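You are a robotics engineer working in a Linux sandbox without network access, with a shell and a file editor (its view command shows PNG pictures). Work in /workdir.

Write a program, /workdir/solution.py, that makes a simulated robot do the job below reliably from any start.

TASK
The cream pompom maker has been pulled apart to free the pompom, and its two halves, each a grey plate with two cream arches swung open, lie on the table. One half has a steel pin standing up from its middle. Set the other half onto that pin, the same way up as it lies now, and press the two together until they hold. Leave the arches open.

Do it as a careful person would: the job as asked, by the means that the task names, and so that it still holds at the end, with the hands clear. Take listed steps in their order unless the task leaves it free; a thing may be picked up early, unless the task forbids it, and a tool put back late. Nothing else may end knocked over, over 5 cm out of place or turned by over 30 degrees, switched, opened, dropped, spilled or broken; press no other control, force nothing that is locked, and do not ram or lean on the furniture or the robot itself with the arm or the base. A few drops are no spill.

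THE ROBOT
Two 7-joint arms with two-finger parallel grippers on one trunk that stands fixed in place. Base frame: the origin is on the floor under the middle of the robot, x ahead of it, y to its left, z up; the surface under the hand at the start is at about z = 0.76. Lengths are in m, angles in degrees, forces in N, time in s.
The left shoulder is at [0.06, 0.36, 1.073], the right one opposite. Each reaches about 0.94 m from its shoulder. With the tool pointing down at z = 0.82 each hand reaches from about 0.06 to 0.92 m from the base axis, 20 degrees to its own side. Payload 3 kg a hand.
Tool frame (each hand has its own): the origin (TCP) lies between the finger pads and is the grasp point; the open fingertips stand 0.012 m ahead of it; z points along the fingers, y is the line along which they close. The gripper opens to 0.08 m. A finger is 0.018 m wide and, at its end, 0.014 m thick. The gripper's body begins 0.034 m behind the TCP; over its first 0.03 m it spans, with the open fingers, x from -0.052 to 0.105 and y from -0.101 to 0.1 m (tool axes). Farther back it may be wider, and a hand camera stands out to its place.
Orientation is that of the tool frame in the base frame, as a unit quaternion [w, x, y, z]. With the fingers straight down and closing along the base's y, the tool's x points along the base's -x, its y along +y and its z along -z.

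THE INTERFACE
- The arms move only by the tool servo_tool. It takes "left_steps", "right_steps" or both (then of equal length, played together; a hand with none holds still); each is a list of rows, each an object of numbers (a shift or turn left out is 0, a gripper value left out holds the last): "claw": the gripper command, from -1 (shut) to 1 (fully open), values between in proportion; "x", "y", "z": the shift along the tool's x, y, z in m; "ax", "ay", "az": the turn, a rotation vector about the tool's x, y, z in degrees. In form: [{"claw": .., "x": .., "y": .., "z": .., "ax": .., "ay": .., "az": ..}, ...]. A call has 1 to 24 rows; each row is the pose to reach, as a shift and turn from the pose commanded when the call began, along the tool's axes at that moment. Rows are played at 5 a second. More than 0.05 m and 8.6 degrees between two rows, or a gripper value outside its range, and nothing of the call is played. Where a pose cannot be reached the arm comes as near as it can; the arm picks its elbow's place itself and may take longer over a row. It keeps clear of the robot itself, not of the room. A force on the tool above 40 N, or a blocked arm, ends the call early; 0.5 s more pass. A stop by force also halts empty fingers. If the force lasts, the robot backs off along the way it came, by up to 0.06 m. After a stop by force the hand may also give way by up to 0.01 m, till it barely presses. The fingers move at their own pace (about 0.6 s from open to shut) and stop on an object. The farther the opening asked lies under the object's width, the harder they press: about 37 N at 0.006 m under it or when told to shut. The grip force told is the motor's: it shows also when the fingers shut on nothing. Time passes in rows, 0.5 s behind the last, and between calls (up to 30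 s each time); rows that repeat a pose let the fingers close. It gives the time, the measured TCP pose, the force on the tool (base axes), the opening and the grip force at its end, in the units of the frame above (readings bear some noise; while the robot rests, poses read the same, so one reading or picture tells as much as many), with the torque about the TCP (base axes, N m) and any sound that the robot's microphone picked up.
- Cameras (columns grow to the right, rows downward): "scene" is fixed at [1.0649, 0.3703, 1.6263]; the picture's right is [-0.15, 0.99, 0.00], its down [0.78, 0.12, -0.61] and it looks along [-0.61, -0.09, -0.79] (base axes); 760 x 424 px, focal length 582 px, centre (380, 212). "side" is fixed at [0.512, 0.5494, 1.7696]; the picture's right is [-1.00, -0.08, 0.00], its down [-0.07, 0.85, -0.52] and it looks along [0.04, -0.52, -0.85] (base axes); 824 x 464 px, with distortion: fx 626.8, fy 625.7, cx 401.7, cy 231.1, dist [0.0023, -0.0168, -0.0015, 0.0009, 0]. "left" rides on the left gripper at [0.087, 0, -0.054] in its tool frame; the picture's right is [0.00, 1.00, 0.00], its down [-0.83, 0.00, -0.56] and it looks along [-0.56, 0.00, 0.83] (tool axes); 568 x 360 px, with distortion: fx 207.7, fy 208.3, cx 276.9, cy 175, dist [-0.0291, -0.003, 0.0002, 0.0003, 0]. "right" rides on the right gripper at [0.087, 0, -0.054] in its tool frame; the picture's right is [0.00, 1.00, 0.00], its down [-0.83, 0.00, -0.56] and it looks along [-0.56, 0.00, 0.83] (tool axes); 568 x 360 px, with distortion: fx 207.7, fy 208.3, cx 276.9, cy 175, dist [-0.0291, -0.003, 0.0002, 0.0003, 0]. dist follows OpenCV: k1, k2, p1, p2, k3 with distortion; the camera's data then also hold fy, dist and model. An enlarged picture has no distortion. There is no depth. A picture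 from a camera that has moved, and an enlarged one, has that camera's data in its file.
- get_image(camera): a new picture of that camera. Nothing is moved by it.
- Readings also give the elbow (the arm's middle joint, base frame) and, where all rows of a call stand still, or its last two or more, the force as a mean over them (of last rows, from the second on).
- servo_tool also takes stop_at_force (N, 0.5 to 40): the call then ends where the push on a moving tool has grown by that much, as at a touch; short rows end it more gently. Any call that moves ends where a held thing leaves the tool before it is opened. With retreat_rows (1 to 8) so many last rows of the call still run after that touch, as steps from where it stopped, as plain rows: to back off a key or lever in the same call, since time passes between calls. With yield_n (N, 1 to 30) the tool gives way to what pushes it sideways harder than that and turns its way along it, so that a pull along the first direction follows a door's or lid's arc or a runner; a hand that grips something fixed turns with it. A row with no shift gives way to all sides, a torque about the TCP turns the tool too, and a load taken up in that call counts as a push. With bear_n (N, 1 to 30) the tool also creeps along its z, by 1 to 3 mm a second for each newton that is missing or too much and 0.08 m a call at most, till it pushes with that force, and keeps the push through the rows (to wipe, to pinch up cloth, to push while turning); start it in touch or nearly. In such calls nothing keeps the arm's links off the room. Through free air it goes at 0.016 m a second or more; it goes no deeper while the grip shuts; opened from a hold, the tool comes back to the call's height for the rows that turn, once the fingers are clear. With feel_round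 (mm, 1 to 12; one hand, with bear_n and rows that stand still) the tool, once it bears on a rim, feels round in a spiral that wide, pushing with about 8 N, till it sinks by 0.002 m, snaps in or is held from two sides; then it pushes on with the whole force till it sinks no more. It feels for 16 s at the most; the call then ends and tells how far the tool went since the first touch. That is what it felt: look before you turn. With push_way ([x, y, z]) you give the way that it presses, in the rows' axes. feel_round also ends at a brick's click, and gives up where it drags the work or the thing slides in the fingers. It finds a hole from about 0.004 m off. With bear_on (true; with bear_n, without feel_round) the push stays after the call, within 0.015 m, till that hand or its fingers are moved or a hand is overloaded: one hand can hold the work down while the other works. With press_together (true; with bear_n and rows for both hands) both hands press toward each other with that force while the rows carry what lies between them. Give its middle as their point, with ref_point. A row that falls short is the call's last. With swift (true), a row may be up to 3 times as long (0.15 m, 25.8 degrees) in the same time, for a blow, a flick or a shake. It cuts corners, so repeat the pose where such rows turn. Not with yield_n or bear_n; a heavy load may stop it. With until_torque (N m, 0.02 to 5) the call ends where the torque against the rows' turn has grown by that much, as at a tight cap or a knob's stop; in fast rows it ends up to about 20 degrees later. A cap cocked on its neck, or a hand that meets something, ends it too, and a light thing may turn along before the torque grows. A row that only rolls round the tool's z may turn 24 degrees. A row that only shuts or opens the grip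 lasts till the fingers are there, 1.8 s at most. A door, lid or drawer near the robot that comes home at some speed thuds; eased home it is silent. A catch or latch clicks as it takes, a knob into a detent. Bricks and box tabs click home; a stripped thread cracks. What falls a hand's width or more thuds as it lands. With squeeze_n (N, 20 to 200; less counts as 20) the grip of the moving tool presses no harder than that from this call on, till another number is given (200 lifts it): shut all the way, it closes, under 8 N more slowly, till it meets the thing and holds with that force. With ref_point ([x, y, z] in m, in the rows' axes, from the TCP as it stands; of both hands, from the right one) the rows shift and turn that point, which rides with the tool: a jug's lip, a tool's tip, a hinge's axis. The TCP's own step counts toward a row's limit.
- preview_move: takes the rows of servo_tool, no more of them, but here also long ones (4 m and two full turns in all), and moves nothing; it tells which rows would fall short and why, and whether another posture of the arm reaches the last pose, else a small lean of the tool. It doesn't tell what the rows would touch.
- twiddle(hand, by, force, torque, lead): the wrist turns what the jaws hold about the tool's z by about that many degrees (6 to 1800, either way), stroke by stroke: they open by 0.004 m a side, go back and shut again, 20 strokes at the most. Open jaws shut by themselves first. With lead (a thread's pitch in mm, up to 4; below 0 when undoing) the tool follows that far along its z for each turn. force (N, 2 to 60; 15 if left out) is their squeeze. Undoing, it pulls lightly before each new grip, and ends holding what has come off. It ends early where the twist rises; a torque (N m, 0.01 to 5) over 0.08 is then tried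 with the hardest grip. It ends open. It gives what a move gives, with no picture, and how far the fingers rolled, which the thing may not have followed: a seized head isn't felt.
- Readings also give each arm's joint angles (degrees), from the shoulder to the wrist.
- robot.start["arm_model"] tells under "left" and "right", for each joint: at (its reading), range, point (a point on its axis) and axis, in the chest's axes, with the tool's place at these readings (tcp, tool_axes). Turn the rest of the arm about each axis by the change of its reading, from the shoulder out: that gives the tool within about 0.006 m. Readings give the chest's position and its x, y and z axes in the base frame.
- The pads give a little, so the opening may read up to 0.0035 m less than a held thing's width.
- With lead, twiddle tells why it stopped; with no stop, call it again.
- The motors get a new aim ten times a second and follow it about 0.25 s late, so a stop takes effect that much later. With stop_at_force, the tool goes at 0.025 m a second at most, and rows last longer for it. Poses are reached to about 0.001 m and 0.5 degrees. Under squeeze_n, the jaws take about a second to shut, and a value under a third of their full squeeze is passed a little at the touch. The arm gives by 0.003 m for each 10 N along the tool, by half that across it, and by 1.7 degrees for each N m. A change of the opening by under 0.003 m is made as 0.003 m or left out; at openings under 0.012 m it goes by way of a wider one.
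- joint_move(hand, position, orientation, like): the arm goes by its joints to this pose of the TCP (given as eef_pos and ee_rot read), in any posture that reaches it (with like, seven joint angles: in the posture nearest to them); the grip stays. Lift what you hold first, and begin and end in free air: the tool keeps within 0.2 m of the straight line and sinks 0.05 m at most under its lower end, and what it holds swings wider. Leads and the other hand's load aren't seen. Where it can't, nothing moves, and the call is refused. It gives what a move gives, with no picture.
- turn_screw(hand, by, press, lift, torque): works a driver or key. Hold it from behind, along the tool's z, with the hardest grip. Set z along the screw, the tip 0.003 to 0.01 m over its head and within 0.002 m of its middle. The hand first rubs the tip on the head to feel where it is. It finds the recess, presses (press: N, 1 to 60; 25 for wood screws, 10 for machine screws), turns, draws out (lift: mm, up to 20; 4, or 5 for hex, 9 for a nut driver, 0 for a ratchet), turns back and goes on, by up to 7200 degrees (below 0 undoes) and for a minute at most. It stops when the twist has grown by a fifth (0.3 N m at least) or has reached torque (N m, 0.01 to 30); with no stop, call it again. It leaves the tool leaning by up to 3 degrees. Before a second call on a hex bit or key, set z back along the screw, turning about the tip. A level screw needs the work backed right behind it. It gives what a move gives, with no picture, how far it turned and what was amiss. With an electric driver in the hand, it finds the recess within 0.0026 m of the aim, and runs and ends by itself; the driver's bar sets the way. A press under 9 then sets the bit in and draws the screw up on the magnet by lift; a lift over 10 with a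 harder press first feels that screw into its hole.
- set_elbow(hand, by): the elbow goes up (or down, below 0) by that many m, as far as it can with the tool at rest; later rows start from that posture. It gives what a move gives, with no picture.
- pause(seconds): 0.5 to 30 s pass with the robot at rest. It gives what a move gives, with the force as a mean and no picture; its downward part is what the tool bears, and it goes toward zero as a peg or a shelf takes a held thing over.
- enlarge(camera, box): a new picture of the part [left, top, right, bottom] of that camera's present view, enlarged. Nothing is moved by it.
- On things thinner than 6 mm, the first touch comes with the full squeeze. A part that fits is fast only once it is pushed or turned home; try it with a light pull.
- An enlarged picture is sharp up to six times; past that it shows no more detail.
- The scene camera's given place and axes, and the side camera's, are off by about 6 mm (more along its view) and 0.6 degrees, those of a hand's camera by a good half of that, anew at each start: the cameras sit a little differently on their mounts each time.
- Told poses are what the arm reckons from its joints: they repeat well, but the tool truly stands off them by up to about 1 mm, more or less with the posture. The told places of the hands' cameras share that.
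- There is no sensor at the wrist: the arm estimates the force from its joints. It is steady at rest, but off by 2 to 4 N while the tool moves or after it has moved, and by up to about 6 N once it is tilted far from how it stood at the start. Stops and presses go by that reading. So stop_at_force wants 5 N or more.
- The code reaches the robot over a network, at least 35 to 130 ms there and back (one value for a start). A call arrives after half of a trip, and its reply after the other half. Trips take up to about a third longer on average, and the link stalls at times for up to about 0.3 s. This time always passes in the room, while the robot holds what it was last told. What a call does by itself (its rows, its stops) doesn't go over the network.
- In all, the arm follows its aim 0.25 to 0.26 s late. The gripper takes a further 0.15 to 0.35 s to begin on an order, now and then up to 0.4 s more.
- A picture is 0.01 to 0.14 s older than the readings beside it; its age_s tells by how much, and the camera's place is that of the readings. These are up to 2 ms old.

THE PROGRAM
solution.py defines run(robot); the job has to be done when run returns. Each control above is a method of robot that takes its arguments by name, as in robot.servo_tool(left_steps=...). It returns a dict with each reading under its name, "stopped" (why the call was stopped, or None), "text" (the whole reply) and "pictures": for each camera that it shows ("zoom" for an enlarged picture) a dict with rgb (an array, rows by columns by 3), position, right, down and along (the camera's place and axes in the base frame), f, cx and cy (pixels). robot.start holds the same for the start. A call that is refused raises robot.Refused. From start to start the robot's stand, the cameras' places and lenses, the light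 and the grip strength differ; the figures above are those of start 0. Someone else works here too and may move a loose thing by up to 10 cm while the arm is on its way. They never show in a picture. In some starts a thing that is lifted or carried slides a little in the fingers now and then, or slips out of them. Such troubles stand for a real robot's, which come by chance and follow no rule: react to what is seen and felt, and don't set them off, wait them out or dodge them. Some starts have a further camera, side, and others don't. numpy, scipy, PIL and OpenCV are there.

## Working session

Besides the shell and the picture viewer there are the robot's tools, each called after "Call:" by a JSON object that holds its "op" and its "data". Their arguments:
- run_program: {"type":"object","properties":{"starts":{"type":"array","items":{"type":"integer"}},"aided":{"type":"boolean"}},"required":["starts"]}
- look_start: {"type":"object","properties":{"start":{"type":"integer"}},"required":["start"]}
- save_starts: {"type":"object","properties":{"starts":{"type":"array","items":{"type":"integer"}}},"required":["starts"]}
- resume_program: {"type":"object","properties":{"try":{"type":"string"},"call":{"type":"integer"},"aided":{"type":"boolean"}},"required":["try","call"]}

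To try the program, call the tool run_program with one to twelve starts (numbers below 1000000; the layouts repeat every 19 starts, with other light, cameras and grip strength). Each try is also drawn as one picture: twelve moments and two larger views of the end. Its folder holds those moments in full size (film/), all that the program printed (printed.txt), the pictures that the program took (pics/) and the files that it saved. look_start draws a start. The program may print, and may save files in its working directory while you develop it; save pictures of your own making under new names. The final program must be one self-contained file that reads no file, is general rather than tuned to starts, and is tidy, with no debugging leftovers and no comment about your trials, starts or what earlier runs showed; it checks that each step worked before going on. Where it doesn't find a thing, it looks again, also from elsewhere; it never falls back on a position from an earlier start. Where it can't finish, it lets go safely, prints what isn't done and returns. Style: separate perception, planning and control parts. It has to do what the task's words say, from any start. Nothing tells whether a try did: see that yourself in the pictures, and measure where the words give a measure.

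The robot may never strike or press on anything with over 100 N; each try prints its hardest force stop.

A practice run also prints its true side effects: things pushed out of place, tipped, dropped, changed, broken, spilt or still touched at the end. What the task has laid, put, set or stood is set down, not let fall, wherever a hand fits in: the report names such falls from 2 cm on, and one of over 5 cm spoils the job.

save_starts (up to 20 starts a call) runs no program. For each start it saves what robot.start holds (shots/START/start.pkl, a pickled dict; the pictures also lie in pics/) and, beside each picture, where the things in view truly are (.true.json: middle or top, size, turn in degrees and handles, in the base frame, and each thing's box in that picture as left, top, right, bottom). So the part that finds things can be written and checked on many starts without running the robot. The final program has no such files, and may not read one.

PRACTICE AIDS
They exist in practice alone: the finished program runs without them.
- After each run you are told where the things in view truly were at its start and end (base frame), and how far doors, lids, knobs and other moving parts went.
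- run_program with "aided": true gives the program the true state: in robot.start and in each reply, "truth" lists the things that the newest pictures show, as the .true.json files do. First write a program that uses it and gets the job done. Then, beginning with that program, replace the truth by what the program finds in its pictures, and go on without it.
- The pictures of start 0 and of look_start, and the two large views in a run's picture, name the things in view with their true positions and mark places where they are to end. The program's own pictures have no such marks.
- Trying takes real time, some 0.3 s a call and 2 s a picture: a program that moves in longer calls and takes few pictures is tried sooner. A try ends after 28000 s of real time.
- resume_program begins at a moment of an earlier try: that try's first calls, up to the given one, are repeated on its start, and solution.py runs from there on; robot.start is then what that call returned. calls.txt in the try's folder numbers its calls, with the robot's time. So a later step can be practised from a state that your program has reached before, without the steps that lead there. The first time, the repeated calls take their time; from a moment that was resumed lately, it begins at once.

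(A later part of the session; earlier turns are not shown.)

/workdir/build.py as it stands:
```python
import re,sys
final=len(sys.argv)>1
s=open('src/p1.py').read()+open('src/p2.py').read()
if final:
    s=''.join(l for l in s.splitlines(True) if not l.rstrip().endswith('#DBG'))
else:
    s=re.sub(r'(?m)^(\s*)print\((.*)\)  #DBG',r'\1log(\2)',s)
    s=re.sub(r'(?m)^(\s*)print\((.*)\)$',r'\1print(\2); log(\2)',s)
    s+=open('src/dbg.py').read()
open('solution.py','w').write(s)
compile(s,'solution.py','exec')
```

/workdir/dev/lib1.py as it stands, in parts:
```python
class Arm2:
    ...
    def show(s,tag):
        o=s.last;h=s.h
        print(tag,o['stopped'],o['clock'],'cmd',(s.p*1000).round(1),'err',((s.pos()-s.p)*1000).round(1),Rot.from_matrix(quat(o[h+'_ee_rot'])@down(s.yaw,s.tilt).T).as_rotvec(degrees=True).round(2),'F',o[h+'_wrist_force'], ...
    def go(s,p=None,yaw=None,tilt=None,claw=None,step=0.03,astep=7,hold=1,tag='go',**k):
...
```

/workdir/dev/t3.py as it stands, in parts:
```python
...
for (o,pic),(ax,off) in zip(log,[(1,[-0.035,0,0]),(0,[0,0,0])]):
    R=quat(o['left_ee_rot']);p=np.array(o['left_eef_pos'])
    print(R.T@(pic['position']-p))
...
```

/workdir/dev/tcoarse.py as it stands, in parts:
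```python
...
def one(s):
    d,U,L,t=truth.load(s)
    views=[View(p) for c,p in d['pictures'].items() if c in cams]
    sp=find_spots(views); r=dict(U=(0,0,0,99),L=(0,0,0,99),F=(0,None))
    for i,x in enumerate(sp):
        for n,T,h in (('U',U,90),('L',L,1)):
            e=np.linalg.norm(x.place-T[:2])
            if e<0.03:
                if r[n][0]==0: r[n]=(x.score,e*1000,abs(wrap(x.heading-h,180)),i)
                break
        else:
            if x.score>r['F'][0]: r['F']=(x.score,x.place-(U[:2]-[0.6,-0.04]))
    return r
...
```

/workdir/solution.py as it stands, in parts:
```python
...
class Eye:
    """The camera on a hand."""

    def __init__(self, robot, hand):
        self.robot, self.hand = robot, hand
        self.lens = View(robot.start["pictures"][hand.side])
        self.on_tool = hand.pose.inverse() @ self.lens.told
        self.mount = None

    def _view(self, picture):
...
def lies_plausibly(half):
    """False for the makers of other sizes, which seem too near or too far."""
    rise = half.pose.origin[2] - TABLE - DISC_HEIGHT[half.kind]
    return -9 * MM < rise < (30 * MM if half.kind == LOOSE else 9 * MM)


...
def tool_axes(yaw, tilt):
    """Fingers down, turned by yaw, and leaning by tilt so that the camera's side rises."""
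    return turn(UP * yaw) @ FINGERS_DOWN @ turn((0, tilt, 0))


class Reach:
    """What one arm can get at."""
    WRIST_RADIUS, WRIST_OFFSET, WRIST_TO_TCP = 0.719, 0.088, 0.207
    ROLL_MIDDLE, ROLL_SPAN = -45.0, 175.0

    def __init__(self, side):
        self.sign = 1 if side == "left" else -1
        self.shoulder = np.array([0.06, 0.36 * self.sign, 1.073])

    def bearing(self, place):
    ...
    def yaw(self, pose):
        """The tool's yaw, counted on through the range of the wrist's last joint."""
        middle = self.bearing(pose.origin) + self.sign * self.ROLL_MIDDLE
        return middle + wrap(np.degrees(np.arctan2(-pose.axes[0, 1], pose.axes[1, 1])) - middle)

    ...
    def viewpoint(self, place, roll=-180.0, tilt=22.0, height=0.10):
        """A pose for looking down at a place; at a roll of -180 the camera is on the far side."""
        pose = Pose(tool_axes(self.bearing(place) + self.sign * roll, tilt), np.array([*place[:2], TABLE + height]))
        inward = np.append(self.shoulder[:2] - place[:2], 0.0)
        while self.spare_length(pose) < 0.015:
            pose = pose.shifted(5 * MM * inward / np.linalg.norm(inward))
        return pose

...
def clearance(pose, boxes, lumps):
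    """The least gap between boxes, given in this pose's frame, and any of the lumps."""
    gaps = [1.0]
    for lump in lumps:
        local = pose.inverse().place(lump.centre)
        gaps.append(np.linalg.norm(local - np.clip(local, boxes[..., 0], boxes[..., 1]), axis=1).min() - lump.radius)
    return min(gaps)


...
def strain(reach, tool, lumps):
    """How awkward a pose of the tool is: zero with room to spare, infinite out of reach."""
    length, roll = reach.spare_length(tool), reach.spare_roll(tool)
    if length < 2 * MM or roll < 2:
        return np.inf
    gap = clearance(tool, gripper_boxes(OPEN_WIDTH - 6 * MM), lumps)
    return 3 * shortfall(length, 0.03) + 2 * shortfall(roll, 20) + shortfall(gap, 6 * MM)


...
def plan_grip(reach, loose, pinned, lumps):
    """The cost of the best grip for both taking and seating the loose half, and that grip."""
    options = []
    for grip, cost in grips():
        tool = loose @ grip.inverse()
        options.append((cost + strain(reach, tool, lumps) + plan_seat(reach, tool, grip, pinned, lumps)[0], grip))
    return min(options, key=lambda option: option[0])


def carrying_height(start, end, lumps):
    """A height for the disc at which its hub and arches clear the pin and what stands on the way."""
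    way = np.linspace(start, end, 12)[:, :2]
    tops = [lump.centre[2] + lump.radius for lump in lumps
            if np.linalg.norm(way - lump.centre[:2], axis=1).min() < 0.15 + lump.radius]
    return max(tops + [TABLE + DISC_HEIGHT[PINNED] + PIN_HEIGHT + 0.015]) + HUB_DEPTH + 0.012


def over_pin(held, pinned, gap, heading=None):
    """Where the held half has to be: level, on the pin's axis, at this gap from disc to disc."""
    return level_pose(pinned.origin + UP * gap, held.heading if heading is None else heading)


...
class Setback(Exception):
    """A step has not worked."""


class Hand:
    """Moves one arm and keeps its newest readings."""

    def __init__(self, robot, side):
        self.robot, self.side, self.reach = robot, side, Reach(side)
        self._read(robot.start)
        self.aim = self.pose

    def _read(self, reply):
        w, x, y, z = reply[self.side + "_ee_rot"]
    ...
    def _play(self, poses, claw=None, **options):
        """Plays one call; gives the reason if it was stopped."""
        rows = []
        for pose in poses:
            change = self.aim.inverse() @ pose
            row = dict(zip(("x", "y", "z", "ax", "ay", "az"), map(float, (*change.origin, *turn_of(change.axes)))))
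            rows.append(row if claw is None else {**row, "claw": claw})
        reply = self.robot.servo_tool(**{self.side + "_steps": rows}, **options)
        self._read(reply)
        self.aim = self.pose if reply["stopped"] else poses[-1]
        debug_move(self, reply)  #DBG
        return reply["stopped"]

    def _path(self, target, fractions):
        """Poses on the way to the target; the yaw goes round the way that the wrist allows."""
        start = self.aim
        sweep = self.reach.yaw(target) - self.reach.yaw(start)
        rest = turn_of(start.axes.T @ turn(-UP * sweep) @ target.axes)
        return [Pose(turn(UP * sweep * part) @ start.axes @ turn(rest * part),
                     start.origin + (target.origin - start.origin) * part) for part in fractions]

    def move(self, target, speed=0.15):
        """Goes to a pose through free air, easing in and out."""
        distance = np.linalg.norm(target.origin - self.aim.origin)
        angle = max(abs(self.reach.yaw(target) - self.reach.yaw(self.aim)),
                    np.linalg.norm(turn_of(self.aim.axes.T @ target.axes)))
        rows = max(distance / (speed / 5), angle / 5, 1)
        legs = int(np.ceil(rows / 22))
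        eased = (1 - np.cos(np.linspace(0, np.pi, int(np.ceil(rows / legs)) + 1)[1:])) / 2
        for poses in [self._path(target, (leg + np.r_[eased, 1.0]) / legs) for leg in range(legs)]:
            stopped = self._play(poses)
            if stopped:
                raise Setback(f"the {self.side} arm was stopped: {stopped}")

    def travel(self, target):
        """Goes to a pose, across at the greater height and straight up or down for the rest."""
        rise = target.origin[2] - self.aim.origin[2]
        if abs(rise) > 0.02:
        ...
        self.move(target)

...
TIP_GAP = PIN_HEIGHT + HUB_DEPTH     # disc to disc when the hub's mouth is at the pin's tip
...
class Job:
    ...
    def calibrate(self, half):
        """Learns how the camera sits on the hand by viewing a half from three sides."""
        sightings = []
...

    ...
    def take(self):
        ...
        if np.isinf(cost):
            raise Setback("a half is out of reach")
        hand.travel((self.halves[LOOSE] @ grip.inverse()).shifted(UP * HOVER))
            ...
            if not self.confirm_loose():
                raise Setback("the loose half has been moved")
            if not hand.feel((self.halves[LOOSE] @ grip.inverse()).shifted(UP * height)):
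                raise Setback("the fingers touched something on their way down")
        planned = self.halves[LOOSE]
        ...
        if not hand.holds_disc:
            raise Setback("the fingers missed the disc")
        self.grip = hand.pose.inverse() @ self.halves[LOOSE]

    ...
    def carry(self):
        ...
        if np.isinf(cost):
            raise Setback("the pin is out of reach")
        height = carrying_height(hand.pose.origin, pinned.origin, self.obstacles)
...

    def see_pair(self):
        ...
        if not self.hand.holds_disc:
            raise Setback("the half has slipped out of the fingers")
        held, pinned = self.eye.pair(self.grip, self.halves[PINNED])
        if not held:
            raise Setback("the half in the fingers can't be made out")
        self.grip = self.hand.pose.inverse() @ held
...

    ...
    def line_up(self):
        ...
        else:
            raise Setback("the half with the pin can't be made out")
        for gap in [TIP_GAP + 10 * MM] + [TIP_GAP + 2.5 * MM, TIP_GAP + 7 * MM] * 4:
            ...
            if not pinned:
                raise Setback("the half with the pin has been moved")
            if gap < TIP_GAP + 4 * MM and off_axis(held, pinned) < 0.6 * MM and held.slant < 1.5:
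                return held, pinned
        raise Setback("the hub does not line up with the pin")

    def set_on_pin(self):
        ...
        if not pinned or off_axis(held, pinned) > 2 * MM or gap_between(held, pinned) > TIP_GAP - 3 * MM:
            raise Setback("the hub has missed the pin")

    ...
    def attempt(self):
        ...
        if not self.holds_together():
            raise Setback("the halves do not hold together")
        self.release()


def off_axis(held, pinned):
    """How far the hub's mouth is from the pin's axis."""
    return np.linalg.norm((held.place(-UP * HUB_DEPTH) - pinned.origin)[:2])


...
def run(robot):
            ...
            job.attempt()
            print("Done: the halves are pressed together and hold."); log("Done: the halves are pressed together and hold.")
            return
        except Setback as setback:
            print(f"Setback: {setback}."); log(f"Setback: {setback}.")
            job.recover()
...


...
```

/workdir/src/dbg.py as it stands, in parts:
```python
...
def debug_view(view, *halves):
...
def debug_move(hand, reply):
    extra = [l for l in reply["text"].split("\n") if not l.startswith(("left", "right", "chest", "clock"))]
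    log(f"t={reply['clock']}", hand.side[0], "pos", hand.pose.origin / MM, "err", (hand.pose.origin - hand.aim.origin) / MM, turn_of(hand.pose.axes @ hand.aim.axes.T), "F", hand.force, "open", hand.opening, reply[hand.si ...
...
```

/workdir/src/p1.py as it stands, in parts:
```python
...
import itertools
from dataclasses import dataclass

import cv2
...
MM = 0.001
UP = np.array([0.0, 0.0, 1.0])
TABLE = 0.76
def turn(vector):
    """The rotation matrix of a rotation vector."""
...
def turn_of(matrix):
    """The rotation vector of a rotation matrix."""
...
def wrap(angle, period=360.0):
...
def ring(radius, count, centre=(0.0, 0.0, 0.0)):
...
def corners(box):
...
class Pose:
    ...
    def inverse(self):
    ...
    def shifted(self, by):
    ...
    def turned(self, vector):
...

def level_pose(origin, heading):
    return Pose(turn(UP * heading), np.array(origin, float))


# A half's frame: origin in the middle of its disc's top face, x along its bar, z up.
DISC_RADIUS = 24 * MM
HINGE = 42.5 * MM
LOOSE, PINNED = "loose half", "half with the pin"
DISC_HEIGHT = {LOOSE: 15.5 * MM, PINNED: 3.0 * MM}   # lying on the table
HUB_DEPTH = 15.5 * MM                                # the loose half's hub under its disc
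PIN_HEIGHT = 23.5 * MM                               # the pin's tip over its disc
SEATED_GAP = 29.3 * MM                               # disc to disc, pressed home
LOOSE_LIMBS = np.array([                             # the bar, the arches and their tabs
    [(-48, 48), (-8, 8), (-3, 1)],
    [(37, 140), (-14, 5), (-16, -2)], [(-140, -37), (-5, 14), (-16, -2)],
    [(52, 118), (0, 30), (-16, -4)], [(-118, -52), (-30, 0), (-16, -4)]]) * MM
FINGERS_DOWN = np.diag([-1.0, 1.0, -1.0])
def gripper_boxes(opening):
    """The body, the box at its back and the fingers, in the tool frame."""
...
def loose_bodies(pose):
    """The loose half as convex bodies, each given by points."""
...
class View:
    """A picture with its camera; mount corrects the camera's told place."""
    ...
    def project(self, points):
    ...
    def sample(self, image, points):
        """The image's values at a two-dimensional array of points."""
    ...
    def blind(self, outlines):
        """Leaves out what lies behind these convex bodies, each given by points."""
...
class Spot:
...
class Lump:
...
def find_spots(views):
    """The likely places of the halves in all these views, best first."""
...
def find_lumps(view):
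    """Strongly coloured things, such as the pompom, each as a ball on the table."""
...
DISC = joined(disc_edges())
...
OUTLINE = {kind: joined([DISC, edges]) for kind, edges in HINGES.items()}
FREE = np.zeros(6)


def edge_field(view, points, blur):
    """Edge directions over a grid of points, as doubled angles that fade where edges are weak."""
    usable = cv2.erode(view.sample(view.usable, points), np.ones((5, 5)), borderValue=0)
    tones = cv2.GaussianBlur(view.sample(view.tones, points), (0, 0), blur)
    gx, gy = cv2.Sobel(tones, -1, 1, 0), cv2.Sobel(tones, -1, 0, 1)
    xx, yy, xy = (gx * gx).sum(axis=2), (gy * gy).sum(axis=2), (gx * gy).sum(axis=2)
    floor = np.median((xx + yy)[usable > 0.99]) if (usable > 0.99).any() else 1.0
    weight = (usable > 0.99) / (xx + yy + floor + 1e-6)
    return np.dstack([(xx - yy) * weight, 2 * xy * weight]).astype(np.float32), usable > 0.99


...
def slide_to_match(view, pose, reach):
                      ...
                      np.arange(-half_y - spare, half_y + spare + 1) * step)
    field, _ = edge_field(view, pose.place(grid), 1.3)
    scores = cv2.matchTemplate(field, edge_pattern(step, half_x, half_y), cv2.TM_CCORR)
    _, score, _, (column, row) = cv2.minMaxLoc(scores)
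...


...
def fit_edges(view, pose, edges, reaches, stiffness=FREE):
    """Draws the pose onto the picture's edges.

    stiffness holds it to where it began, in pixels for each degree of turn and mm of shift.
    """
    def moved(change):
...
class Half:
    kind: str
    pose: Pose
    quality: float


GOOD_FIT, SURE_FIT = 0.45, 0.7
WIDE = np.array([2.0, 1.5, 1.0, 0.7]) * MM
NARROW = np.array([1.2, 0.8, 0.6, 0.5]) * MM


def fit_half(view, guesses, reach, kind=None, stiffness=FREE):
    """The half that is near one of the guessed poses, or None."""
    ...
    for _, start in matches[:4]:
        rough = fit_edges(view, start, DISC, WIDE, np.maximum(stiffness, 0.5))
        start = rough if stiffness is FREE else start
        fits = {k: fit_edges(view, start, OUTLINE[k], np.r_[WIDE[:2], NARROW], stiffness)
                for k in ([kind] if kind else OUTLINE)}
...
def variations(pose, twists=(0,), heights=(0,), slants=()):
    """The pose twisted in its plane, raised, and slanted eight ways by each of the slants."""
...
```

```bash
cd /workdir && cp src/p2.py src/p2_v1.py && python3 - <<'EOF'
s=open('src/p1.py').read()
s=s.replace("from dataclasses import dataclass\n","from dataclasses import dataclass, field\n")
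s=s.replace('''    pose: Pose
    quality: float

''','''    pose: Pose
    quality: float
    lumps: list = field(default_factory=list)

    @property
    def spot(self):
        return Spot(self.pose.origin[:2], self.pose.heading, self.quality)

''')
s=s.replace('''    field, _ = edge_field(view, pose.place(grid), 1.3)
    scores = cv2.matchTemplate(field, edge_pattern''','''    scores = cv2.matchTemplate(edge_field(view, pose.place(grid)), edge_pattern''')
s=s.replace('''def edge_field(view, points, blur):''','''def edge_field(view, points):''')
s=s.replace('''    usable = cv2.erode(view.sample(view.usable, points), np.ones((5, 5)), borderValue=0)
    tones = cv2.GaussianBlur(view.sample(view.tones, points), (0, 0), blur)''','''    usable = cv2.erode(view.sample(view.usable, points), np.ones((5, 5)), borderValue=0) > 0.99
    tones = cv2.GaussianBlur(view.sample(view.tones, points), (0, 0), 1.3)''')
s=s.replace('''    floor = np.median((xx + yy)[usable > 0.99]) if (usable > 0.99).any() else 1.0
    weight = (usable > 0.99) / (xx + yy + floor + 1e-6)
    return np.dstack([(xx - yy) * weight, 2 * xy * weight]).astype(np.float32), usable > 0.99
''','''    floor = np.median((xx + yy)[usable]) if usable.any() else 1.0
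    weight = usable / (xx + yy + floor + 1e-6)
    return np.dstack([(xx - yy) * weight, 2 * xy * weight]).astype(np.float32)
''')
s=s.replace('''FREE = np.zeros(6)
''','''
# How firmly a fit is held to its guess: pixels for each degree of turn and each mm of shift.
FREE = np.zeros(6)
LEVEL = np.array([4.0, 4.0, 0, 0, 0, 0])
LEVEL_AT_HEIGHT = np.array([4.0, 4.0, 0, 0, 0, 4.0])
''')
s=s.replace('''    """Draws the pose onto the picture's edges.

    stiffness holds it to where it began, in pixels for each degree of turn and mm of shift.
    """''','''    """Draws the pose onto the picture's edges, looking for them within each of the reaches in turn."""''')
s=s.replace('''        rough = fit_edges(view, start, DISC, WIDE, np.maximum(stiffness, 0.5))
        start = rough if stiffness is FREE else start
''','''        if stiffness is FREE:
            start = fit_edges(view, start, DISC, WIDE, np.full(6, 0.5))
''')
s=s.replace("SEATED_GAP = 29.3 * MM                               # disc to disc, pressed home\n","SEATED_GAP = 29.3 * MM                               # disc to disc, pressed home\nTIP_GAP = PIN_HEIGHT + HUB_DEPTH                     # disc to disc, the hub's mouth at the pin's tip\n")
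s=s.replace('''def level_pose(origin, heading):
    return Pose(turn(UP * heading), np.array(origin, float))
''','''def level_pose(origin, heading):
    return Pose(turn(UP * heading), np.array(origin, float))


def apart(first, second):
    """The distance between two places, seen from above."""
    return np.linalg.norm(first[:2] - second[:2])
''')
open('src/p1.py','w').write(s)
EOF
cat > src/p2.py <<'EOF'


def lies_plausibly(half):
    """False for the makers of other sizes, which seem too near or too far."""
    rise = half.pose.origin[2] - TABLE - DISC_HEIGHT[half.kind]
    return -12 * MM < rise < (55 * MM if half.kind == LOOSE else 12 * MM)


def fit_mount(sightings):
    """The correction of a hand camera's told place, and the worst misfit that is left.

    sightings: pairs of the told camera pose and the half, which lies still, as seen from there.
    """
    kind, first = sightings[0][1].kind, sightings[0][1].pose

    def mount_of(values):
        return Pose(turn(values[:3]), values[3:6] * MM)

    def misfit(values):
        height = TABLE + DISC_HEIGHT[kind] + values[8] * MM
        actual = level_pose((*(first.origin[:2] + values[6:8] * MM), height), first.heading + values[9])
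        terms = []
        for told, half in sightings:
            seen = told @ mount_of(values) @ told.inverse() @ half.pose
            terms += [*(seen.origin - actual.origin) / (0.4 * MM), *np.degrees(seen.axes[:2, 2]) / 0.4,
                      wrap(seen.heading - actual.heading, 180) / 0.3]
        return np.r_[terms, values[:3] / 0.4, values[3:6] / 4.0, values[8]]

    fit = least_squares(misfit, np.zeros(10))
    return mount_of(fit.x), np.abs(fit.fun).max()


class Eye:
    """The camera on a hand."""

    def __init__(self, robot, hand):
        self.robot, self.hand = robot, hand
        self.lens = View(robot.start["pictures"][hand.side])
        self.on_tool = hand.pose.inverse() @ self.lens.told
        self.mount = None

    def _view(self, picture, past_load):
        view = View(picture, self.mount)
        view.blind(self.hand.pose.place(corners(box)) for box in gripper_boxes(self.hand.opening))
        if past_load and self.hand.grip:
            view.blind(loose_bodies(self.hand.load))
        return view

    def whole(self):
        return self._view(self.robot.get_image(camera=self.hand.side)["pictures"][self.hand.side], True)

    def zoom(self, places, radius, past_load=True):
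        """An enlarged picture of what is round these places, as far as they are in sight."""
        camera = self.hand.pose @ self.on_tool
        self.lens.camera = camera @ self.mount if self.mount else camera
        pixels = self.lens.project(np.vstack([ring(radius, 16, place) for place in places]))
        size = np.array(self.lens.rgb.shape[1::-1])
        low = np.clip(pixels.min(axis=0), 0, size - 60)
        high = np.clip(pixels.max(axis=0), low + 60, size)
        reply = self.robot.enlarge(camera=self.hand.side, box=[int(value) for value in (*low, *high)])
        return self._view(reply["pictures"]["zoom"], past_load)

    def spots(self):
        """Where halves seem to be now, as seen from here and by the scene camera."""
        scene = View(self.robot.get_image(camera="scene")["pictures"]["scene"])
        if self.hand.grip:
            scene.blind(loose_bodies(self.hand.load))
        return find_spots([self.whole(), scene])

    def half_near(self, spot):
        """The half, of either kind, that is within a few cm of this spot, or None."""
        guess = level_pose((*spot.place, TABLE + 9 * MM), spot.heading)
        view = self.zoom([guess.origin], 0.075)
        half = fit_half(view, variations(guess, (-7, 0, 7), (-6 * MM, 6 * MM)), 0.03, None, LEVEL)
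        if not half or half.quality < SURE_FIT:
            guesses = variations(guess, (-14, -7, 0, 7, 14), (10 * MM, 28 * MM), (14, 28))
            half = better(half, fit_half(view, guesses, 0.03))
        debug_view(view, half)  #DBG
        return half if half and lies_plausibly(half) else None

    def half_again(self, half):
        """The view of a half that was seen before, and the half if it is still about there."""
        view = self.zoom([half.pose.origin], 0.055)
        seen = fit_half(view, variations(half.pose, (-4, 0, 4)), 15 * MM, None)
        debug_view(view, seen)  #DBG
        if seen:
            seen.lumps = half.lumps
        return view, seen

    def lumps_round(self, pose):
        return [lump for lump in find_lumps(self.whole()) if apart(lump.centre, pose.origin) < 0.2]

    def held_half(self, view):
        """The pose of the half in the fingers, where it may have slid and pivoted, or None."""
        guess = self.hand.load
        half = fit_half(view, [guess], 6 * MM, LOOSE)
        if not half or half.quality < SURE_FIT:
            pivots = [guess.turned(self.hand.pose.axes[:, 1] * angle) for angle in range(-30, 31, 10)]
            guesses = [pose for pivot in pivots for pose in variations(pivot, (-8, 0, 8), (-5 * MM, 0, 5 * MM))]
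            half = better(half, fit_half(view, guesses, 12 * MM, LOOSE))
        return half and half.pose

    def half_below(self, view, held, guess):
        """The pose of the half with the pin, partly hidden by the held one, or None."""
        view.blind(loose_bodies(held))
        half = fit_half(view, variations(guess, (-4, 0, 4)), 10 * MM, PINNED, LEVEL_AT_HEIGHT)
        debug_view(view, Half(LOOSE, held, 1), half)  #DBG
        return half and half.pose


def better(*halves):
    return max(filter(None, halves), key=lambda half: half.quality, default=None)


def off_axis(held, pinned):
    """How far the hub's mouth is from the pin's axis."""
    return np.linalg.norm(pinned.inverse().place(held.place(-UP * HUB_DEPTH))[:2])


def is_on_pin(held, pinned):
    return off_axis(held, pinned) < 2 * MM and held.origin[2] - pinned.origin[2] < TIP_GAP - 3 * MM


# =============================================================================
# Planning
# =============================================================================

OPEN_WIDTH = 62 * MM
TCP_OVER_DISC = 1.8 * MM
HOVER = 0.075


def tool_axes(yaw, tilt):
    """Fingers down, turned by yaw, and leaning by tilt so that the camera's side rises."""
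    return turn(UP * yaw) @ FINGERS_DOWN @ turn((0, tilt, 0))


class Reach:
    """What one arm can get at."""
    WRIST_RADIUS, WRIST_OFFSET, WRIST_TO_TCP = 0.719, 0.088, 0.207
    ROLL_MIDDLE, ROLL_SPAN = -45.0, 175.0

    def __init__(self, side):
        self.sign = 1 if side == "left" else -1
        self.shoulder = np.array([0.06, 0.36 * self.sign, 1.073])

    def bearing(self, place):
        return np.degrees(np.arctan2(place[1] - self.shoulder[1], place[0] - self.shoulder[0]))

    def _middle_yaw(self, pose):
        return self.bearing(pose.origin) + self.sign * self.ROLL_MIDDLE

    def yaw(self, pose):
        """The tool's yaw, counted on through the range of the wrist's last joint."""
        middle = self._middle_yaw(pose)
        return middle + wrap(np.degrees(np.arctan2(-pose.axes[0, 1], pose.axes[1, 1])) - middle)

    def spare_roll(self, pose):
        return self.ROLL_SPAN - abs(self.yaw(pose) - self._middle_yaw(pose))

    def spare_length(self, pose):
        along = pose.axes[:, 2]
        to_shoulder = self.shoulder - pose.origin + self.WRIST_TO_TCP * along
        across = to_shoulder - (to_shoulder @ along) * along
        return self.WRIST_RADIUS - np.linalg.norm(to_shoulder - self.WRIST_OFFSET * across / np.linalg.norm(across))

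    def viewpoint(self, place, height=0.10, roll=-180.0, tilt=22.0):
        """A pose for looking down at a place; at a roll of -180 the camera is on the far side."""
        pose = Pose(tool_axes(self.bearing(place) + self.sign * roll, tilt), np.array([*place[:2], TABLE + height]))
        inward = np.append(self.shoulder[:2] - place[:2], 0.0) / apart(self.shoulder, place)
        while self.spare_length(pose) < 0.015:
            pose = pose.shifted(5 * MM * inward)
        return pose

    def lookouts(self, places):
        """High viewpoints: amid the likely places, over each of them, then across the table."""
        likely = [np.mean(places, axis=0), *places] if places else []
        across = [np.array([0.6, self.sign * y]) for y in (0.0, 0.3, -0.15)]
        near = [place for place in likely + across if place[0] > 0.4 and self.sign * place[1] > -0.25]
        return [self.viewpoint(place, 0.20) for place in near]

    def parked(self):
        return Pose(FINGERS_DOWN, self.shoulder + (0.34, 0.14 * self.sign, -0.073))


def clearance(pose, boxes, lumps):
    """The least gap between boxes, given in this pose's frame, and any of the lumps."""
    gaps = [1.0]
    for lump in lumps:
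        local = pose.inverse().place(lump.centre)
        gaps.append(np.linalg.norm(local - np.clip(local, boxes[..., 0], boxes[..., 1]), axis=1).min() - lump.radius)
    return min(gaps)


def as_lumps(pinned):
    """The half with the pin as a chain of balls along its bar and arches."""
    spine = np.array([(0, 0, 8), (20, 0, 0), (43, 0, 3), (62, 12, 3), (85, 20, 3), (108, 12, 3), (128, -4, 3)]) * MM
    return [Lump(centre, 12 * MM) for centre in pinned.place(np.vstack([spine, spine * (-1, -1, 1)]))]


def shortfall(value, wanted):
    return max(0.0, 1 - value / wanted) ** 2


def strain(reach, tool, lumps):
    """How awkward a pose of the tool is: zero with room to spare, infinite out of reach."""
    length, roll = reach.spare_length(tool), reach.spare_roll(tool)
    if length < 2 * MM or roll < 2:
        return np.inf
    gap = clearance(tool, gripper_boxes(OPEN_WIDTH - 6 * MM), lumps)
    return 3 * shortfall(length, 0.03) + 2 * shortfall(roll, 20) + shortfall(gap, 6 * MM)


def plan_seat(reach, tool, grip, pinned):
    """The cost and heading of the best way to seat the held half: if possible, bar over bar."""
    options = []
    for twist in range(0, 360, 15):
        seat = level_pose(pinned.pose.origin + UP * SEATED_GAP, pinned.pose.heading + twist)
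        seating = seat @ grip.inverse()
        cost = (strain(reach, seating, pinned.lumps) + shortfall(clearance(seat, LOOSE_LIMBS, pinned.lumps), 6 * MM)
                + abs(wrap(twist, 180)) / 25 + abs(reach.yaw(seating) - reach.yaw(tool)) / 600)
        options.append((cost, seat.heading))
    return min(options)


def plan_grip(reach, loose, pinned):
    """The cost of the best grip for both taking and seating the loose half, and that grip.

    A grip is the half's pose in the tool frame. The fingers close on the disc at 45 degrees to
    the bar: they miss the arches, and the camera looks past the disc at the half below.
    """
    obstacles = loose.lumps + as_lumps(pinned.pose)
    options = []
    for angle, tilt in itertools.product((45, 135, 225, 315), (4, 10, 16, 22, 28, 34)):
        axes = tool_axes(angle, tilt)
        grip = Pose(axes, -axes[:, 2] * TCP_OVER_DISC).inverse()
        tool = loose.pose @ grip.inverse()
        cost = ((tilt - 18) / 20) ** 2 + strain(reach, tool, obstacles) + plan_seat(reach, tool, grip, pinned)[0]
        options.append((cost, grip))
    return min(options, key=lambda option: option[0])


def carrying_height(start, end, lumps):
    """A height for the disc at which its hub and arches clear the pin and what stands on the way."""
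    way = np.linspace(start[:2], end[:2], 12)
    tops = [lump.centre[2] + lump.radius for lump in lumps
            if np.linalg.norm(way - lump.centre[:2], axis=1).min() < 0.15 + lump.radius]
    return max(tops + [TABLE + DISC_HEIGHT[PINNED] + PIN_HEIGHT + 0.015]) + HUB_DEPTH + 0.012


def over_pin(held, pinned, gap):
    """Where the held half has to be: level, on the pin's axis, at this gap from disc to disc."""
    return level_pose(pinned.origin + UP * gap, held.heading)


# =============================================================================
# Control
# =============================================================================

class Setback(Exception):
    """A step has not worked."""


class Hand:
    """Moves one arm and keeps its newest readings."""

    def __init__(self, robot, side):
        self.robot, self.side, self.reach = robot, side, Reach(side)
        self.grip = None          # the held half's pose in the tool frame
        self.heard_snap = False
        self._read(robot.start)
        self.aim = self.pose

    @property
    def load(self):
        """The held half's pose."""
        return self.pose @ self.grip

    @property
    def spans_disc(self):
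        return 2 * DISC_RADIUS - 9 * MM < self.opening < 2 * DISC_RADIUS + 3 * MM

    def _read(self, reply):
        w, x, y, z = reply[self.side + "_ee_rot"]
        self.pose = Pose(Rotation.from_quat([x, y, z, w]).as_matrix(), np.array(reply[self.side + "_eef_pos"]))
        self.force = np.array(reply[self.side + "_wrist_force"])
        self.opening = reply[self.side + "_opening"]
        lines = reply.get("text", "").splitlines()
        self.heard_snap |= any(line.startswith("heard") and "snap" in line for line in lines)

    def _play(self, poses, claw=None, **options):
        """Plays one call; gives the reason if it was stopped."""
        rows = []
        for pose in poses:
            change = self.aim.inverse() @ pose
            row = dict(zip(("x", "y", "z", "ax", "ay", "az"), map(float, (*change.origin, *turn_of(change.axes)))))
            rows.append(row if claw is None else {**row, "claw": claw})
        reply = self.robot.servo_tool(**{self.side + "_steps": rows}, **options)
        self._read(reply)
        self.aim = self.pose if reply["stopped"] else poses[-1]
        debug_move(self, reply)  #DBG
        if self.grip and not self.spans_disc:
            self.grip = None
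            raise Setback("the half has slipped out of the fingers")
        return reply["stopped"]

    def _path(self, target, fractions):
        """Poses on the way to the target; the yaw goes round the way that the wrist allows."""
        start = self.aim
        sweep = self.reach.yaw(target) - self.reach.yaw(start)
        rest = turn_of(start.axes.T @ turn(-UP * sweep) @ target.axes)
        return [Pose(turn(UP * sweep * part) @ start.axes @ turn(rest * part),
                     start.origin + (target.origin - start.origin) * part) for part in fractions]

    def move(self, target, speed=0.15):
        """Goes to a pose through free air, easing in and out."""
        distance = np.linalg.norm(target.origin - self.aim.origin)
        angle = max(abs(self.reach.yaw(target) - self.reach.yaw(self.aim)),
                    np.linalg.norm(turn_of(self.aim.axes.T @ target.axes)))
        rows = max(5 * distance / speed, angle / 4.5, 1)
        legs = int(np.ceil(rows / 22))
        eased = (1 - np.cos(np.linspace(0, np.pi, int(np.ceil(rows / legs)) + 1)[1:])) / 2
        for poses in [self._path(target, (leg + np.r_[eased, 1.0]) / legs) for leg in range(legs)]:
            stopped = self._play(poses)
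            miss = np.linalg.norm(self.pose.origin - self.aim.origin)
            if miss > 2 * MM:
                self.aim = self.pose
            if stopped or miss > 8 * MM:
                raise Setback(f"the {self.side} arm did not get where it was sent")

    def travel(self, target, speed=0.15):
        """Goes to a pose, across at the greater height and straight up or down for the rest."""
        rise = target.origin[2] - self.aim.origin[2]
        if abs(rise) > 0.02:
            self.move(self.aim.shifted(UP * rise) if rise > 0 else target.shifted(-UP * rise), speed)
        self.move(target, speed)

    def rise(self, by):
        self.move(self.aim.shifted(UP * by), 0.06)

    def feel(self, target, force=8.0):
        """Goes slowly toward a pose near by, till it touches; gives the distance that is left."""
        rows = int(np.clip(np.linalg.norm(target.origin - self.aim.origin) / 0.005, 2, 22))
        self._play(self._path(target, np.r_[1:rows + 1, rows] / rows), stop_at_force=force)
        return np.linalg.norm(target.origin - self.pose.origin)

    def aim_for(self, pose):
        """The aim that brings the held half to this pose."""
        return pose @ self.load.inverse() @ self.aim

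    def press(self):
        """Presses down in steps, steering against the arm's drift, till a snap or the arm's limit."""
        start = self.pose.origin
        for step in [5 * MM] + [2 * MM] * 16:
            drift = (self.pose.origin - start) * (1, 1, 0)
            stopped = self._play(self._path(self.aim.shifted(-UP * step - drift), (0.5, 1, 1, 1)))
            if stopped or self.heard_snap or self.pose.origin[2] < start[2] - 9 * MM:
                return

    def open(self, width):
        self.grip = None
        self._play([self.aim] * 4, claw=float(np.clip(width / 0.04 - 1, -1, 1)))

    def shut(self):
        self._play([self.aim] * 6, claw=-1.0)


# =============================================================================
# The job
# =============================================================================

ATTEMPTS = 8
PULL = 6 * MM


class Job:
    def __init__(self, robot):
        self.hands = [Hand(robot, side) for side in ("left", "right")]
        spots = find_spots([View(picture) for picture in robot.start["pictures"].values()])
        self.places = [spot.place for spot in spots[:2]]
        self.hand = min(self.hands, key=lambda hand: max((apart(place, hand.reach.shoulder)
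                                                          for place in self.places), default=0.0))
        self.eye = Eye(robot, self.hand)
        self.halves = {}
        self.on_pin = False

    @property
    def loose(self):
        return self.halves[LOOSE]

    @property
    def pinned(self):
        return self.halves[PINNED]

    def make_room(self):
        for other in self.hands:
            if other is not self.hand and apart(other.pose.origin, other.reach.parked().origin) > 0.05:
                other.travel(other.reach.parked())

    # ---- Finding the halves

    def search(self, kinds):
        """Rough sightings of these kinds of half, from here and then from one lookout after another."""
        found = {}
        places = [half.pose.origin[:2] for half in self.halves.values()] or self.places
        for lookout in [None] * bool(self.halves) + self.hand.reach.lookouts(places):
            if lookout:
                self.hand.travel(lookout)
            for spot in self.eye.spots()[:4]:
                if all(apart(spot.place, half.pose.origin) > 0.035 for half in found.values()):
                    half = self.eye.half_near(spot)
                    if half and half.kind in kinds:
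                        found[half.kind] = better(half, found.get(half.kind))
                if len(found) == len(kinds) or self.hides_pin(found.get(LOOSE)):
                    return list(found.values())
        raise Setback("not found: the " + " and the ".join(kind for kind in kinds if kind not in found))

    def hides_pin(self, loose):
        """Whether the loose half lies over the place where the other one was last seen."""
        return bool(loose) and PINNED in self.halves and apart(loose.pose.origin, self.pinned.pose.origin) < 0.06

    def calibrate(self, half):
        """Learns how the camera sits on the hand by viewing a half from three sides."""
        sightings = []
        for roll, tilt in ((-90, 5), (-145, 28), (-200, 12)):
            self.hand.travel(self.hand.reach.viewpoint(half.pose.origin, roll=roll, tilt=tilt))
            view, half = self.eye.half_again(half)
            if not half:
                raise Setback("a half has been moved")
            sightings.append((view.told, half))
        mount, misfit = fit_mount(sightings)
        print("mount", turn_of(mount.axes), mount.origin / MM, misfit)  #DBG
        if misfit > 8:
            raise Setback("the views of a half do not agree")
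        self.eye.mount = mount

    def survey(self):
        """Finds both halves and looks closely at each of them and at what stands round it."""
        for rough in sorted(self.search([LOOSE, PINNED]), key=lambda half: half.kind == LOOSE):
            if self.eye.mount:
                self.hand.travel(self.hand.reach.viewpoint(rough.pose.origin, rough.pose.origin[2] - TABLE + 0.09))
            else:
                self.calibrate(rough)
            _, half = self.eye.half_again(rough)
            if not half or half.kind != rough.kind:
                raise Setback(f"the {rough.kind} is not where it seemed to be")
            half.lumps = self.eye.lumps_round(half.pose)
            self.halves[half.kind] = half
            print("noted", half.kind, half.pose.origin / MM, round(half.pose.heading, 1), round(half.pose.slant, 1), round(half.quality, 2), [(l.centre / MM, round(l.radius / MM)) for l in half.lumps])  #DBG

    # ---- Taking the loose half

    def see_loose(self, tolerance):
        """Measures the loose half afresh."""
        _, half = self.eye.half_again(self.loose)
        if not half or np.linalg.norm(half.pose.origin - self.loose.pose.origin) > tolerance:
            raise Setback("the loose half has been moved")
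        self.loose.pose = half.pose
        return half.pose

    def take(self):
        hand = self.hand
        cost, grip = plan_grip(hand.reach, self.loose, self.pinned)
        print("plan", cost, (self.loose.pose @ grip.inverse()).axes[:, 2], hand.reach.yaw(self.loose.pose @ grip.inverse()))  #DBG
        if np.isinf(cost):
            raise Setback("a half is out of reach")
        hand.travel(self.loose.pose.shifted(UP * HOVER) @ grip.inverse())
        hand.open(OPEN_WIDTH)
        for height, tolerance in ((0.025, 15 * MM), (0.0, 6 * MM)):
            pose = self.see_loose(tolerance)
            if hand.feel(pose.shifted(pose.axes[:, 2] * height) @ grip.inverse()) > 4 * MM:
                raise Setback("the fingers touched something on their way down")
        pose = self.see_loose(4 * MM)
        hand.shut()
        if not hand.spans_disc:
            raise Setback("the fingers missed the disc")
        hand.grip = hand.pose.inverse() @ pose

    # ---- Bringing it onto the pin

    def see_held(self):
        """Measures how the half sits in the fingers; gives its pose and a view of both halves."""
        view = self.eye.zoom([self.hand.load.origin, self.pinned.pose.origin], 0.046, past_load=False)
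        held = self.eye.held_half(view)
        if not held:
            debug_view(view)  #DBG
            raise Setback("the half in the fingers can't be made out")
        self.hand.grip = self.hand.pose.inverse() @ held
        return held, view

    def see_both(self):
        """The poses of the held half and, if it is where it was, of the one with the pin."""
        held, view = self.see_held()
        pinned = self.eye.half_below(view, held, level_pose(self.pinned.pose.origin, self.pinned.pose.heading))
        if pinned:
            self.pinned.pose = pinned
            print("pair", (held.origin - pinned.origin) / MM, "off", round(off_axis(held, pinned) / MM, 2), "slant", np.degrees(held.axes[:2, 2]), "twist", round(wrap(held.heading - pinned.heading, 180), 1), "grip", self.hand.grip.origin / MM, "low", pinned.origin / MM)  #DBG
        return held, pinned

    def sees_hub_on_pin(self):
        if apart(self.hand.load.origin, self.pinned.pose.origin) > 0.015:
            return False
        held, pinned = self.see_both()
        return bool(pinned) and is_on_pin(held, pinned)

    def carry(self, place, heading):
        """Lifts the held half and brings it, level, over a place."""
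        hand = self.hand
        height = carrying_height(hand.load.origin, place, self.loose.lumps + self.pinned.lumps)
        height += 0.14 * np.sin(np.radians(hand.load.slant))
        if height > hand.load.origin[2] + 2 * MM:
            hand.rise(height - hand.load.origin[2])
        hand.travel(level_pose((*place[:2], height), heading) @ hand.grip.inverse(), 0.08)

    def bring_over_pin(self):
        for _ in range(3):
            cost, heading = plan_seat(self.hand.reach, self.hand.pose, self.hand.grip, self.pinned)
            print("seat", cost, heading)  #DBG
            if np.isinf(cost):
                raise Setback("the pin is out of reach")
            self.carry(self.pinned.pose.origin, heading)
            held, pinned = self.see_both()
            if pinned:
                return held, pinned
            half, = self.search([PINNED])
            half.pose.origin[2] = self.pinned.pose.origin[2]
            half.lumps = self.eye.lumps_round(half.pose) + self.pinned.lumps
            self.halves[PINNED] = half
        raise Setback("the half with the pin can't be made out")

    def set_on_pin(self):
        """Lines the hub up just over the pin's tip, by sight, and lowers it."""
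        hand = self.hand
        held, pinned = self.bring_over_pin()
        for spare in [10 * MM] + [2.5 * MM, 7 * MM] * 5:
            hand.move(hand.aim_for(over_pin(held, pinned, TIP_GAP + spare)), 0.04)
            held, pinned = self.see_both()
            if not pinned:
                raise Setback("the half with the pin has been moved")
            if spare < 4 * MM and off_axis(held, pinned) < 0.7 * MM and held.slant < 1.5:
                break
        else:
            raise Setback("the hub does not line up with the pin")
        hand.feel(hand.aim_for(over_pin(held, pinned, SEATED_GAP + 3.5 * MM)))
        if not self.sees_hub_on_pin():
            raise Setback("the hub has missed the pin")

    # ---- Pressing it home

    def press_home(self):
        hand = self.hand
        seated = hand.aim_for(over_pin(hand.load, self.pinned.pose, SEATED_GAP + 0.5 * MM))
        hand.press()
        hand.move(seated, 0.03)

    def try_joint(self):
        """Lifts a little to see whether the lower half comes along, and sets it down again."""
        hand = self.hand
        held, _ = self.see_both()
        resting = self.pinned.pose
        twist = turn(UP * (resting.heading - held.heading))
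        hand.move(hand.aim.shifted(UP * PULL), 0.02)
        held, view = self.see_held()
        hanging = held @ Pose(twist, -UP * SEATED_GAP)
        misses = []
        for guess in (hanging, resting):
            seen = self.eye.half_below(view, held, guess)
            misses.append(np.linalg.norm(seen.origin - guess.origin) if seen else np.inf)
        print("pull", np.array(misses) / MM)  #DBG
        hand.feel(hand.aim_for(over_pin(held, resting, SEATED_GAP)))
        came_along = misses[0] < min(misses[1], 3 * MM)
        if not came_along and (misses[1] < 2 * MM or not hand.heard_snap):
            hand.heard_snap = False
            raise Setback("the halves do not hold together")

    # ---- Letting go

    def let_go(self):
        hand = self.hand
        if hand.pose.origin[2] < TABLE + 0.12:
            hand.open(OPEN_WIDTH - 4 * MM if hand.grip or hand.spans_disc else OPEN_WIDTH)
            hand.rise(HOVER)

    def check_result(self):
        upper = self.hand.load
        self.let_go()
        _, half = self.eye.half_again(Half(LOOSE, upper, 1.0))
        if not half or half.pose.slant > 4 or abs(half.pose.origin[2] - upper.origin[2]) > 4 * MM:
            raise Setback("the halves have not stayed as they were set")

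    def give_up(self):
        """Leaves the loose half on the pin, or else puts it back, and gets the hand clear."""
        if self.hand.grip and not self.on_pin:
            self.carry(self.loose.pose.origin, self.loose.pose.heading)
            self.hand.feel(self.hand.aim_for(level_pose(self.loose.pose.origin, self.loose.pose.heading)))
        self.let_go()

    def attempt(self):
        """Goes on from wherever the job stands."""
        self.make_room()
        if not self.hand.grip:
            self.let_go()
            self.survey()
            self.take()
        self.on_pin = self.sees_hub_on_pin() or self.hand.heard_snap and self.hides_pin(self.loose)
        if not self.on_pin:
            self.hand.heard_snap = False
            self.set_on_pin()
            self.on_pin = True
        self.loose.pose = self.hand.load
        if not self.hand.heard_snap:
            self.press_home()
        self.try_joint()
        self.check_result()
        self.hand.rise(0.04)


def run(robot):
    job = Job(robot)
    debug_hook(job)  #DBG
    for _ in range(ATTEMPTS):
        try:
            job.attempt()
            print("Done: the halves are pressed together and hold.")
            return
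        except (Setback, robot.Refused) as setback:
            print(f"Setback: {setback}.")
    try:
        job.give_up()
    except (Setback, robot.Refused) as setback:
        print(f"Setback while letting go: {setback}.")
    print("Not done: the halves are not known to be pressed together.")
EOF
cat >> src/dbg.py <<'EOF'
def debug_hook(job):
    pass
EOF
sed -i 's/if not l.startswith(("left", "right", "chest", "clock"))/if not l.startswith(("left_", "right_", "chest", "clock"))/' src/dbg.py
python3 build.py
```

```text
(no output)
```

```bash
cd /workdir && cat > dev/offline.py <<'EOF'
import sys,pickle,glob,re;sys.path[:0]=['.','dev']
import solution as S
from solution import *
S.debug_view=lambda *a:None
def load(f):
    st,hs=pickle.load(open(f,'rb'))
    v=View.__new__(View)
    for k,x in st.items(): setattr(v,k,Pose(*x) if k in('told','camera') else x)
    root=cv2.GaussianBlur(np.sqrt(v.rgb.astype(np.float32)/255),(0,0),1.0); grey=root.mean(axis=2)
    v.tones=np.dstack([grey,3*(root[...,0]-root[...,2]),3*(root[...,1]-grey)])
    return v,[h and Half(h[0],Pose(h[1],h[2]),h[3]) for h in hs]
if __name__=='__main__':
  for r in sorted(glob.glob('runs/01[345]_*')):
    pairs=[x for x in (load(f) for f in sorted(glob.glob(r+'/dbg*.pkl'))[:22]) if len(x[1])==2]
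    z=pairs[1][1][1].pose
    out=[]
    for v,(h,l) in pairs[2:-1]:
        p=Eye.half_below(None,v,h.pose,level_pose(z.origin,z.heading)); out.append(round(off_axis(h.pose,p)*1000,1))
    resting=p; tw=turn(UP*(p.heading-h.pose.heading))
    v,(h,l)=pairs[-1]; m=[]
    for g in (h.pose@Pose(tw,-UP*SEATED_GAP),resting):
        s=Eye.half_below(None,v,h.pose,g); m.append(round(np.linalg.norm(s.origin-g.origin)*1000,1) if s else None)
    print(r[5:],np.array(out),np.array(m))
EOF
python3 dev/offline.py
```

```text
013_start0 [0.2 0.4 0.1] [0.2 2.8]
014_start1 [0.2 0.3 0.4] [0.4 2.5]
014_start2 [0.5 0.1 0.3] [0.5 1.9]
014_start3 [0.2 0.3 0.3] [0.4 2.8]
014_start4 [0.4 0.1 0.2] [0.4 2.5]
014_start5 [0.4 0.2 0.2] [0.4 3.9]
014_start6 [0.1 0.4 0.1] [0.2 2.1]
015_start10 [0.3 0.1 0.4] [0.5 3.6]
015_start11 [0.4 0.1 0.3] [0.3 3.2]
015_start12 [0.2 0.1 0.4] [0.6 2.4]
015_start13 [0.2 0.3 0.3] [np.float64(0.4) None]
015_start14 [0.4 0.2 0.3] [0.4 2.8]
015_start15 [0.1 0.3 0.3] [0.5 2.9]
015_start16 [0.5 0.1 0.3] [0.4 2.3]
015_start17 [0.3 0.1 0.4] [0.4 2.7]
015_start18 [0.9 0.8 0.5 0.2 0.4] [0.3 2.9]
015_start7 [0.2 0.  0.6] [0.5 2.4]
015_start8 [0.8 0.2 0.3 0.4 0.4] [0.3 3.4]
015_start9 [0.3 0.4 0.2] [0.3 2.8]
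```

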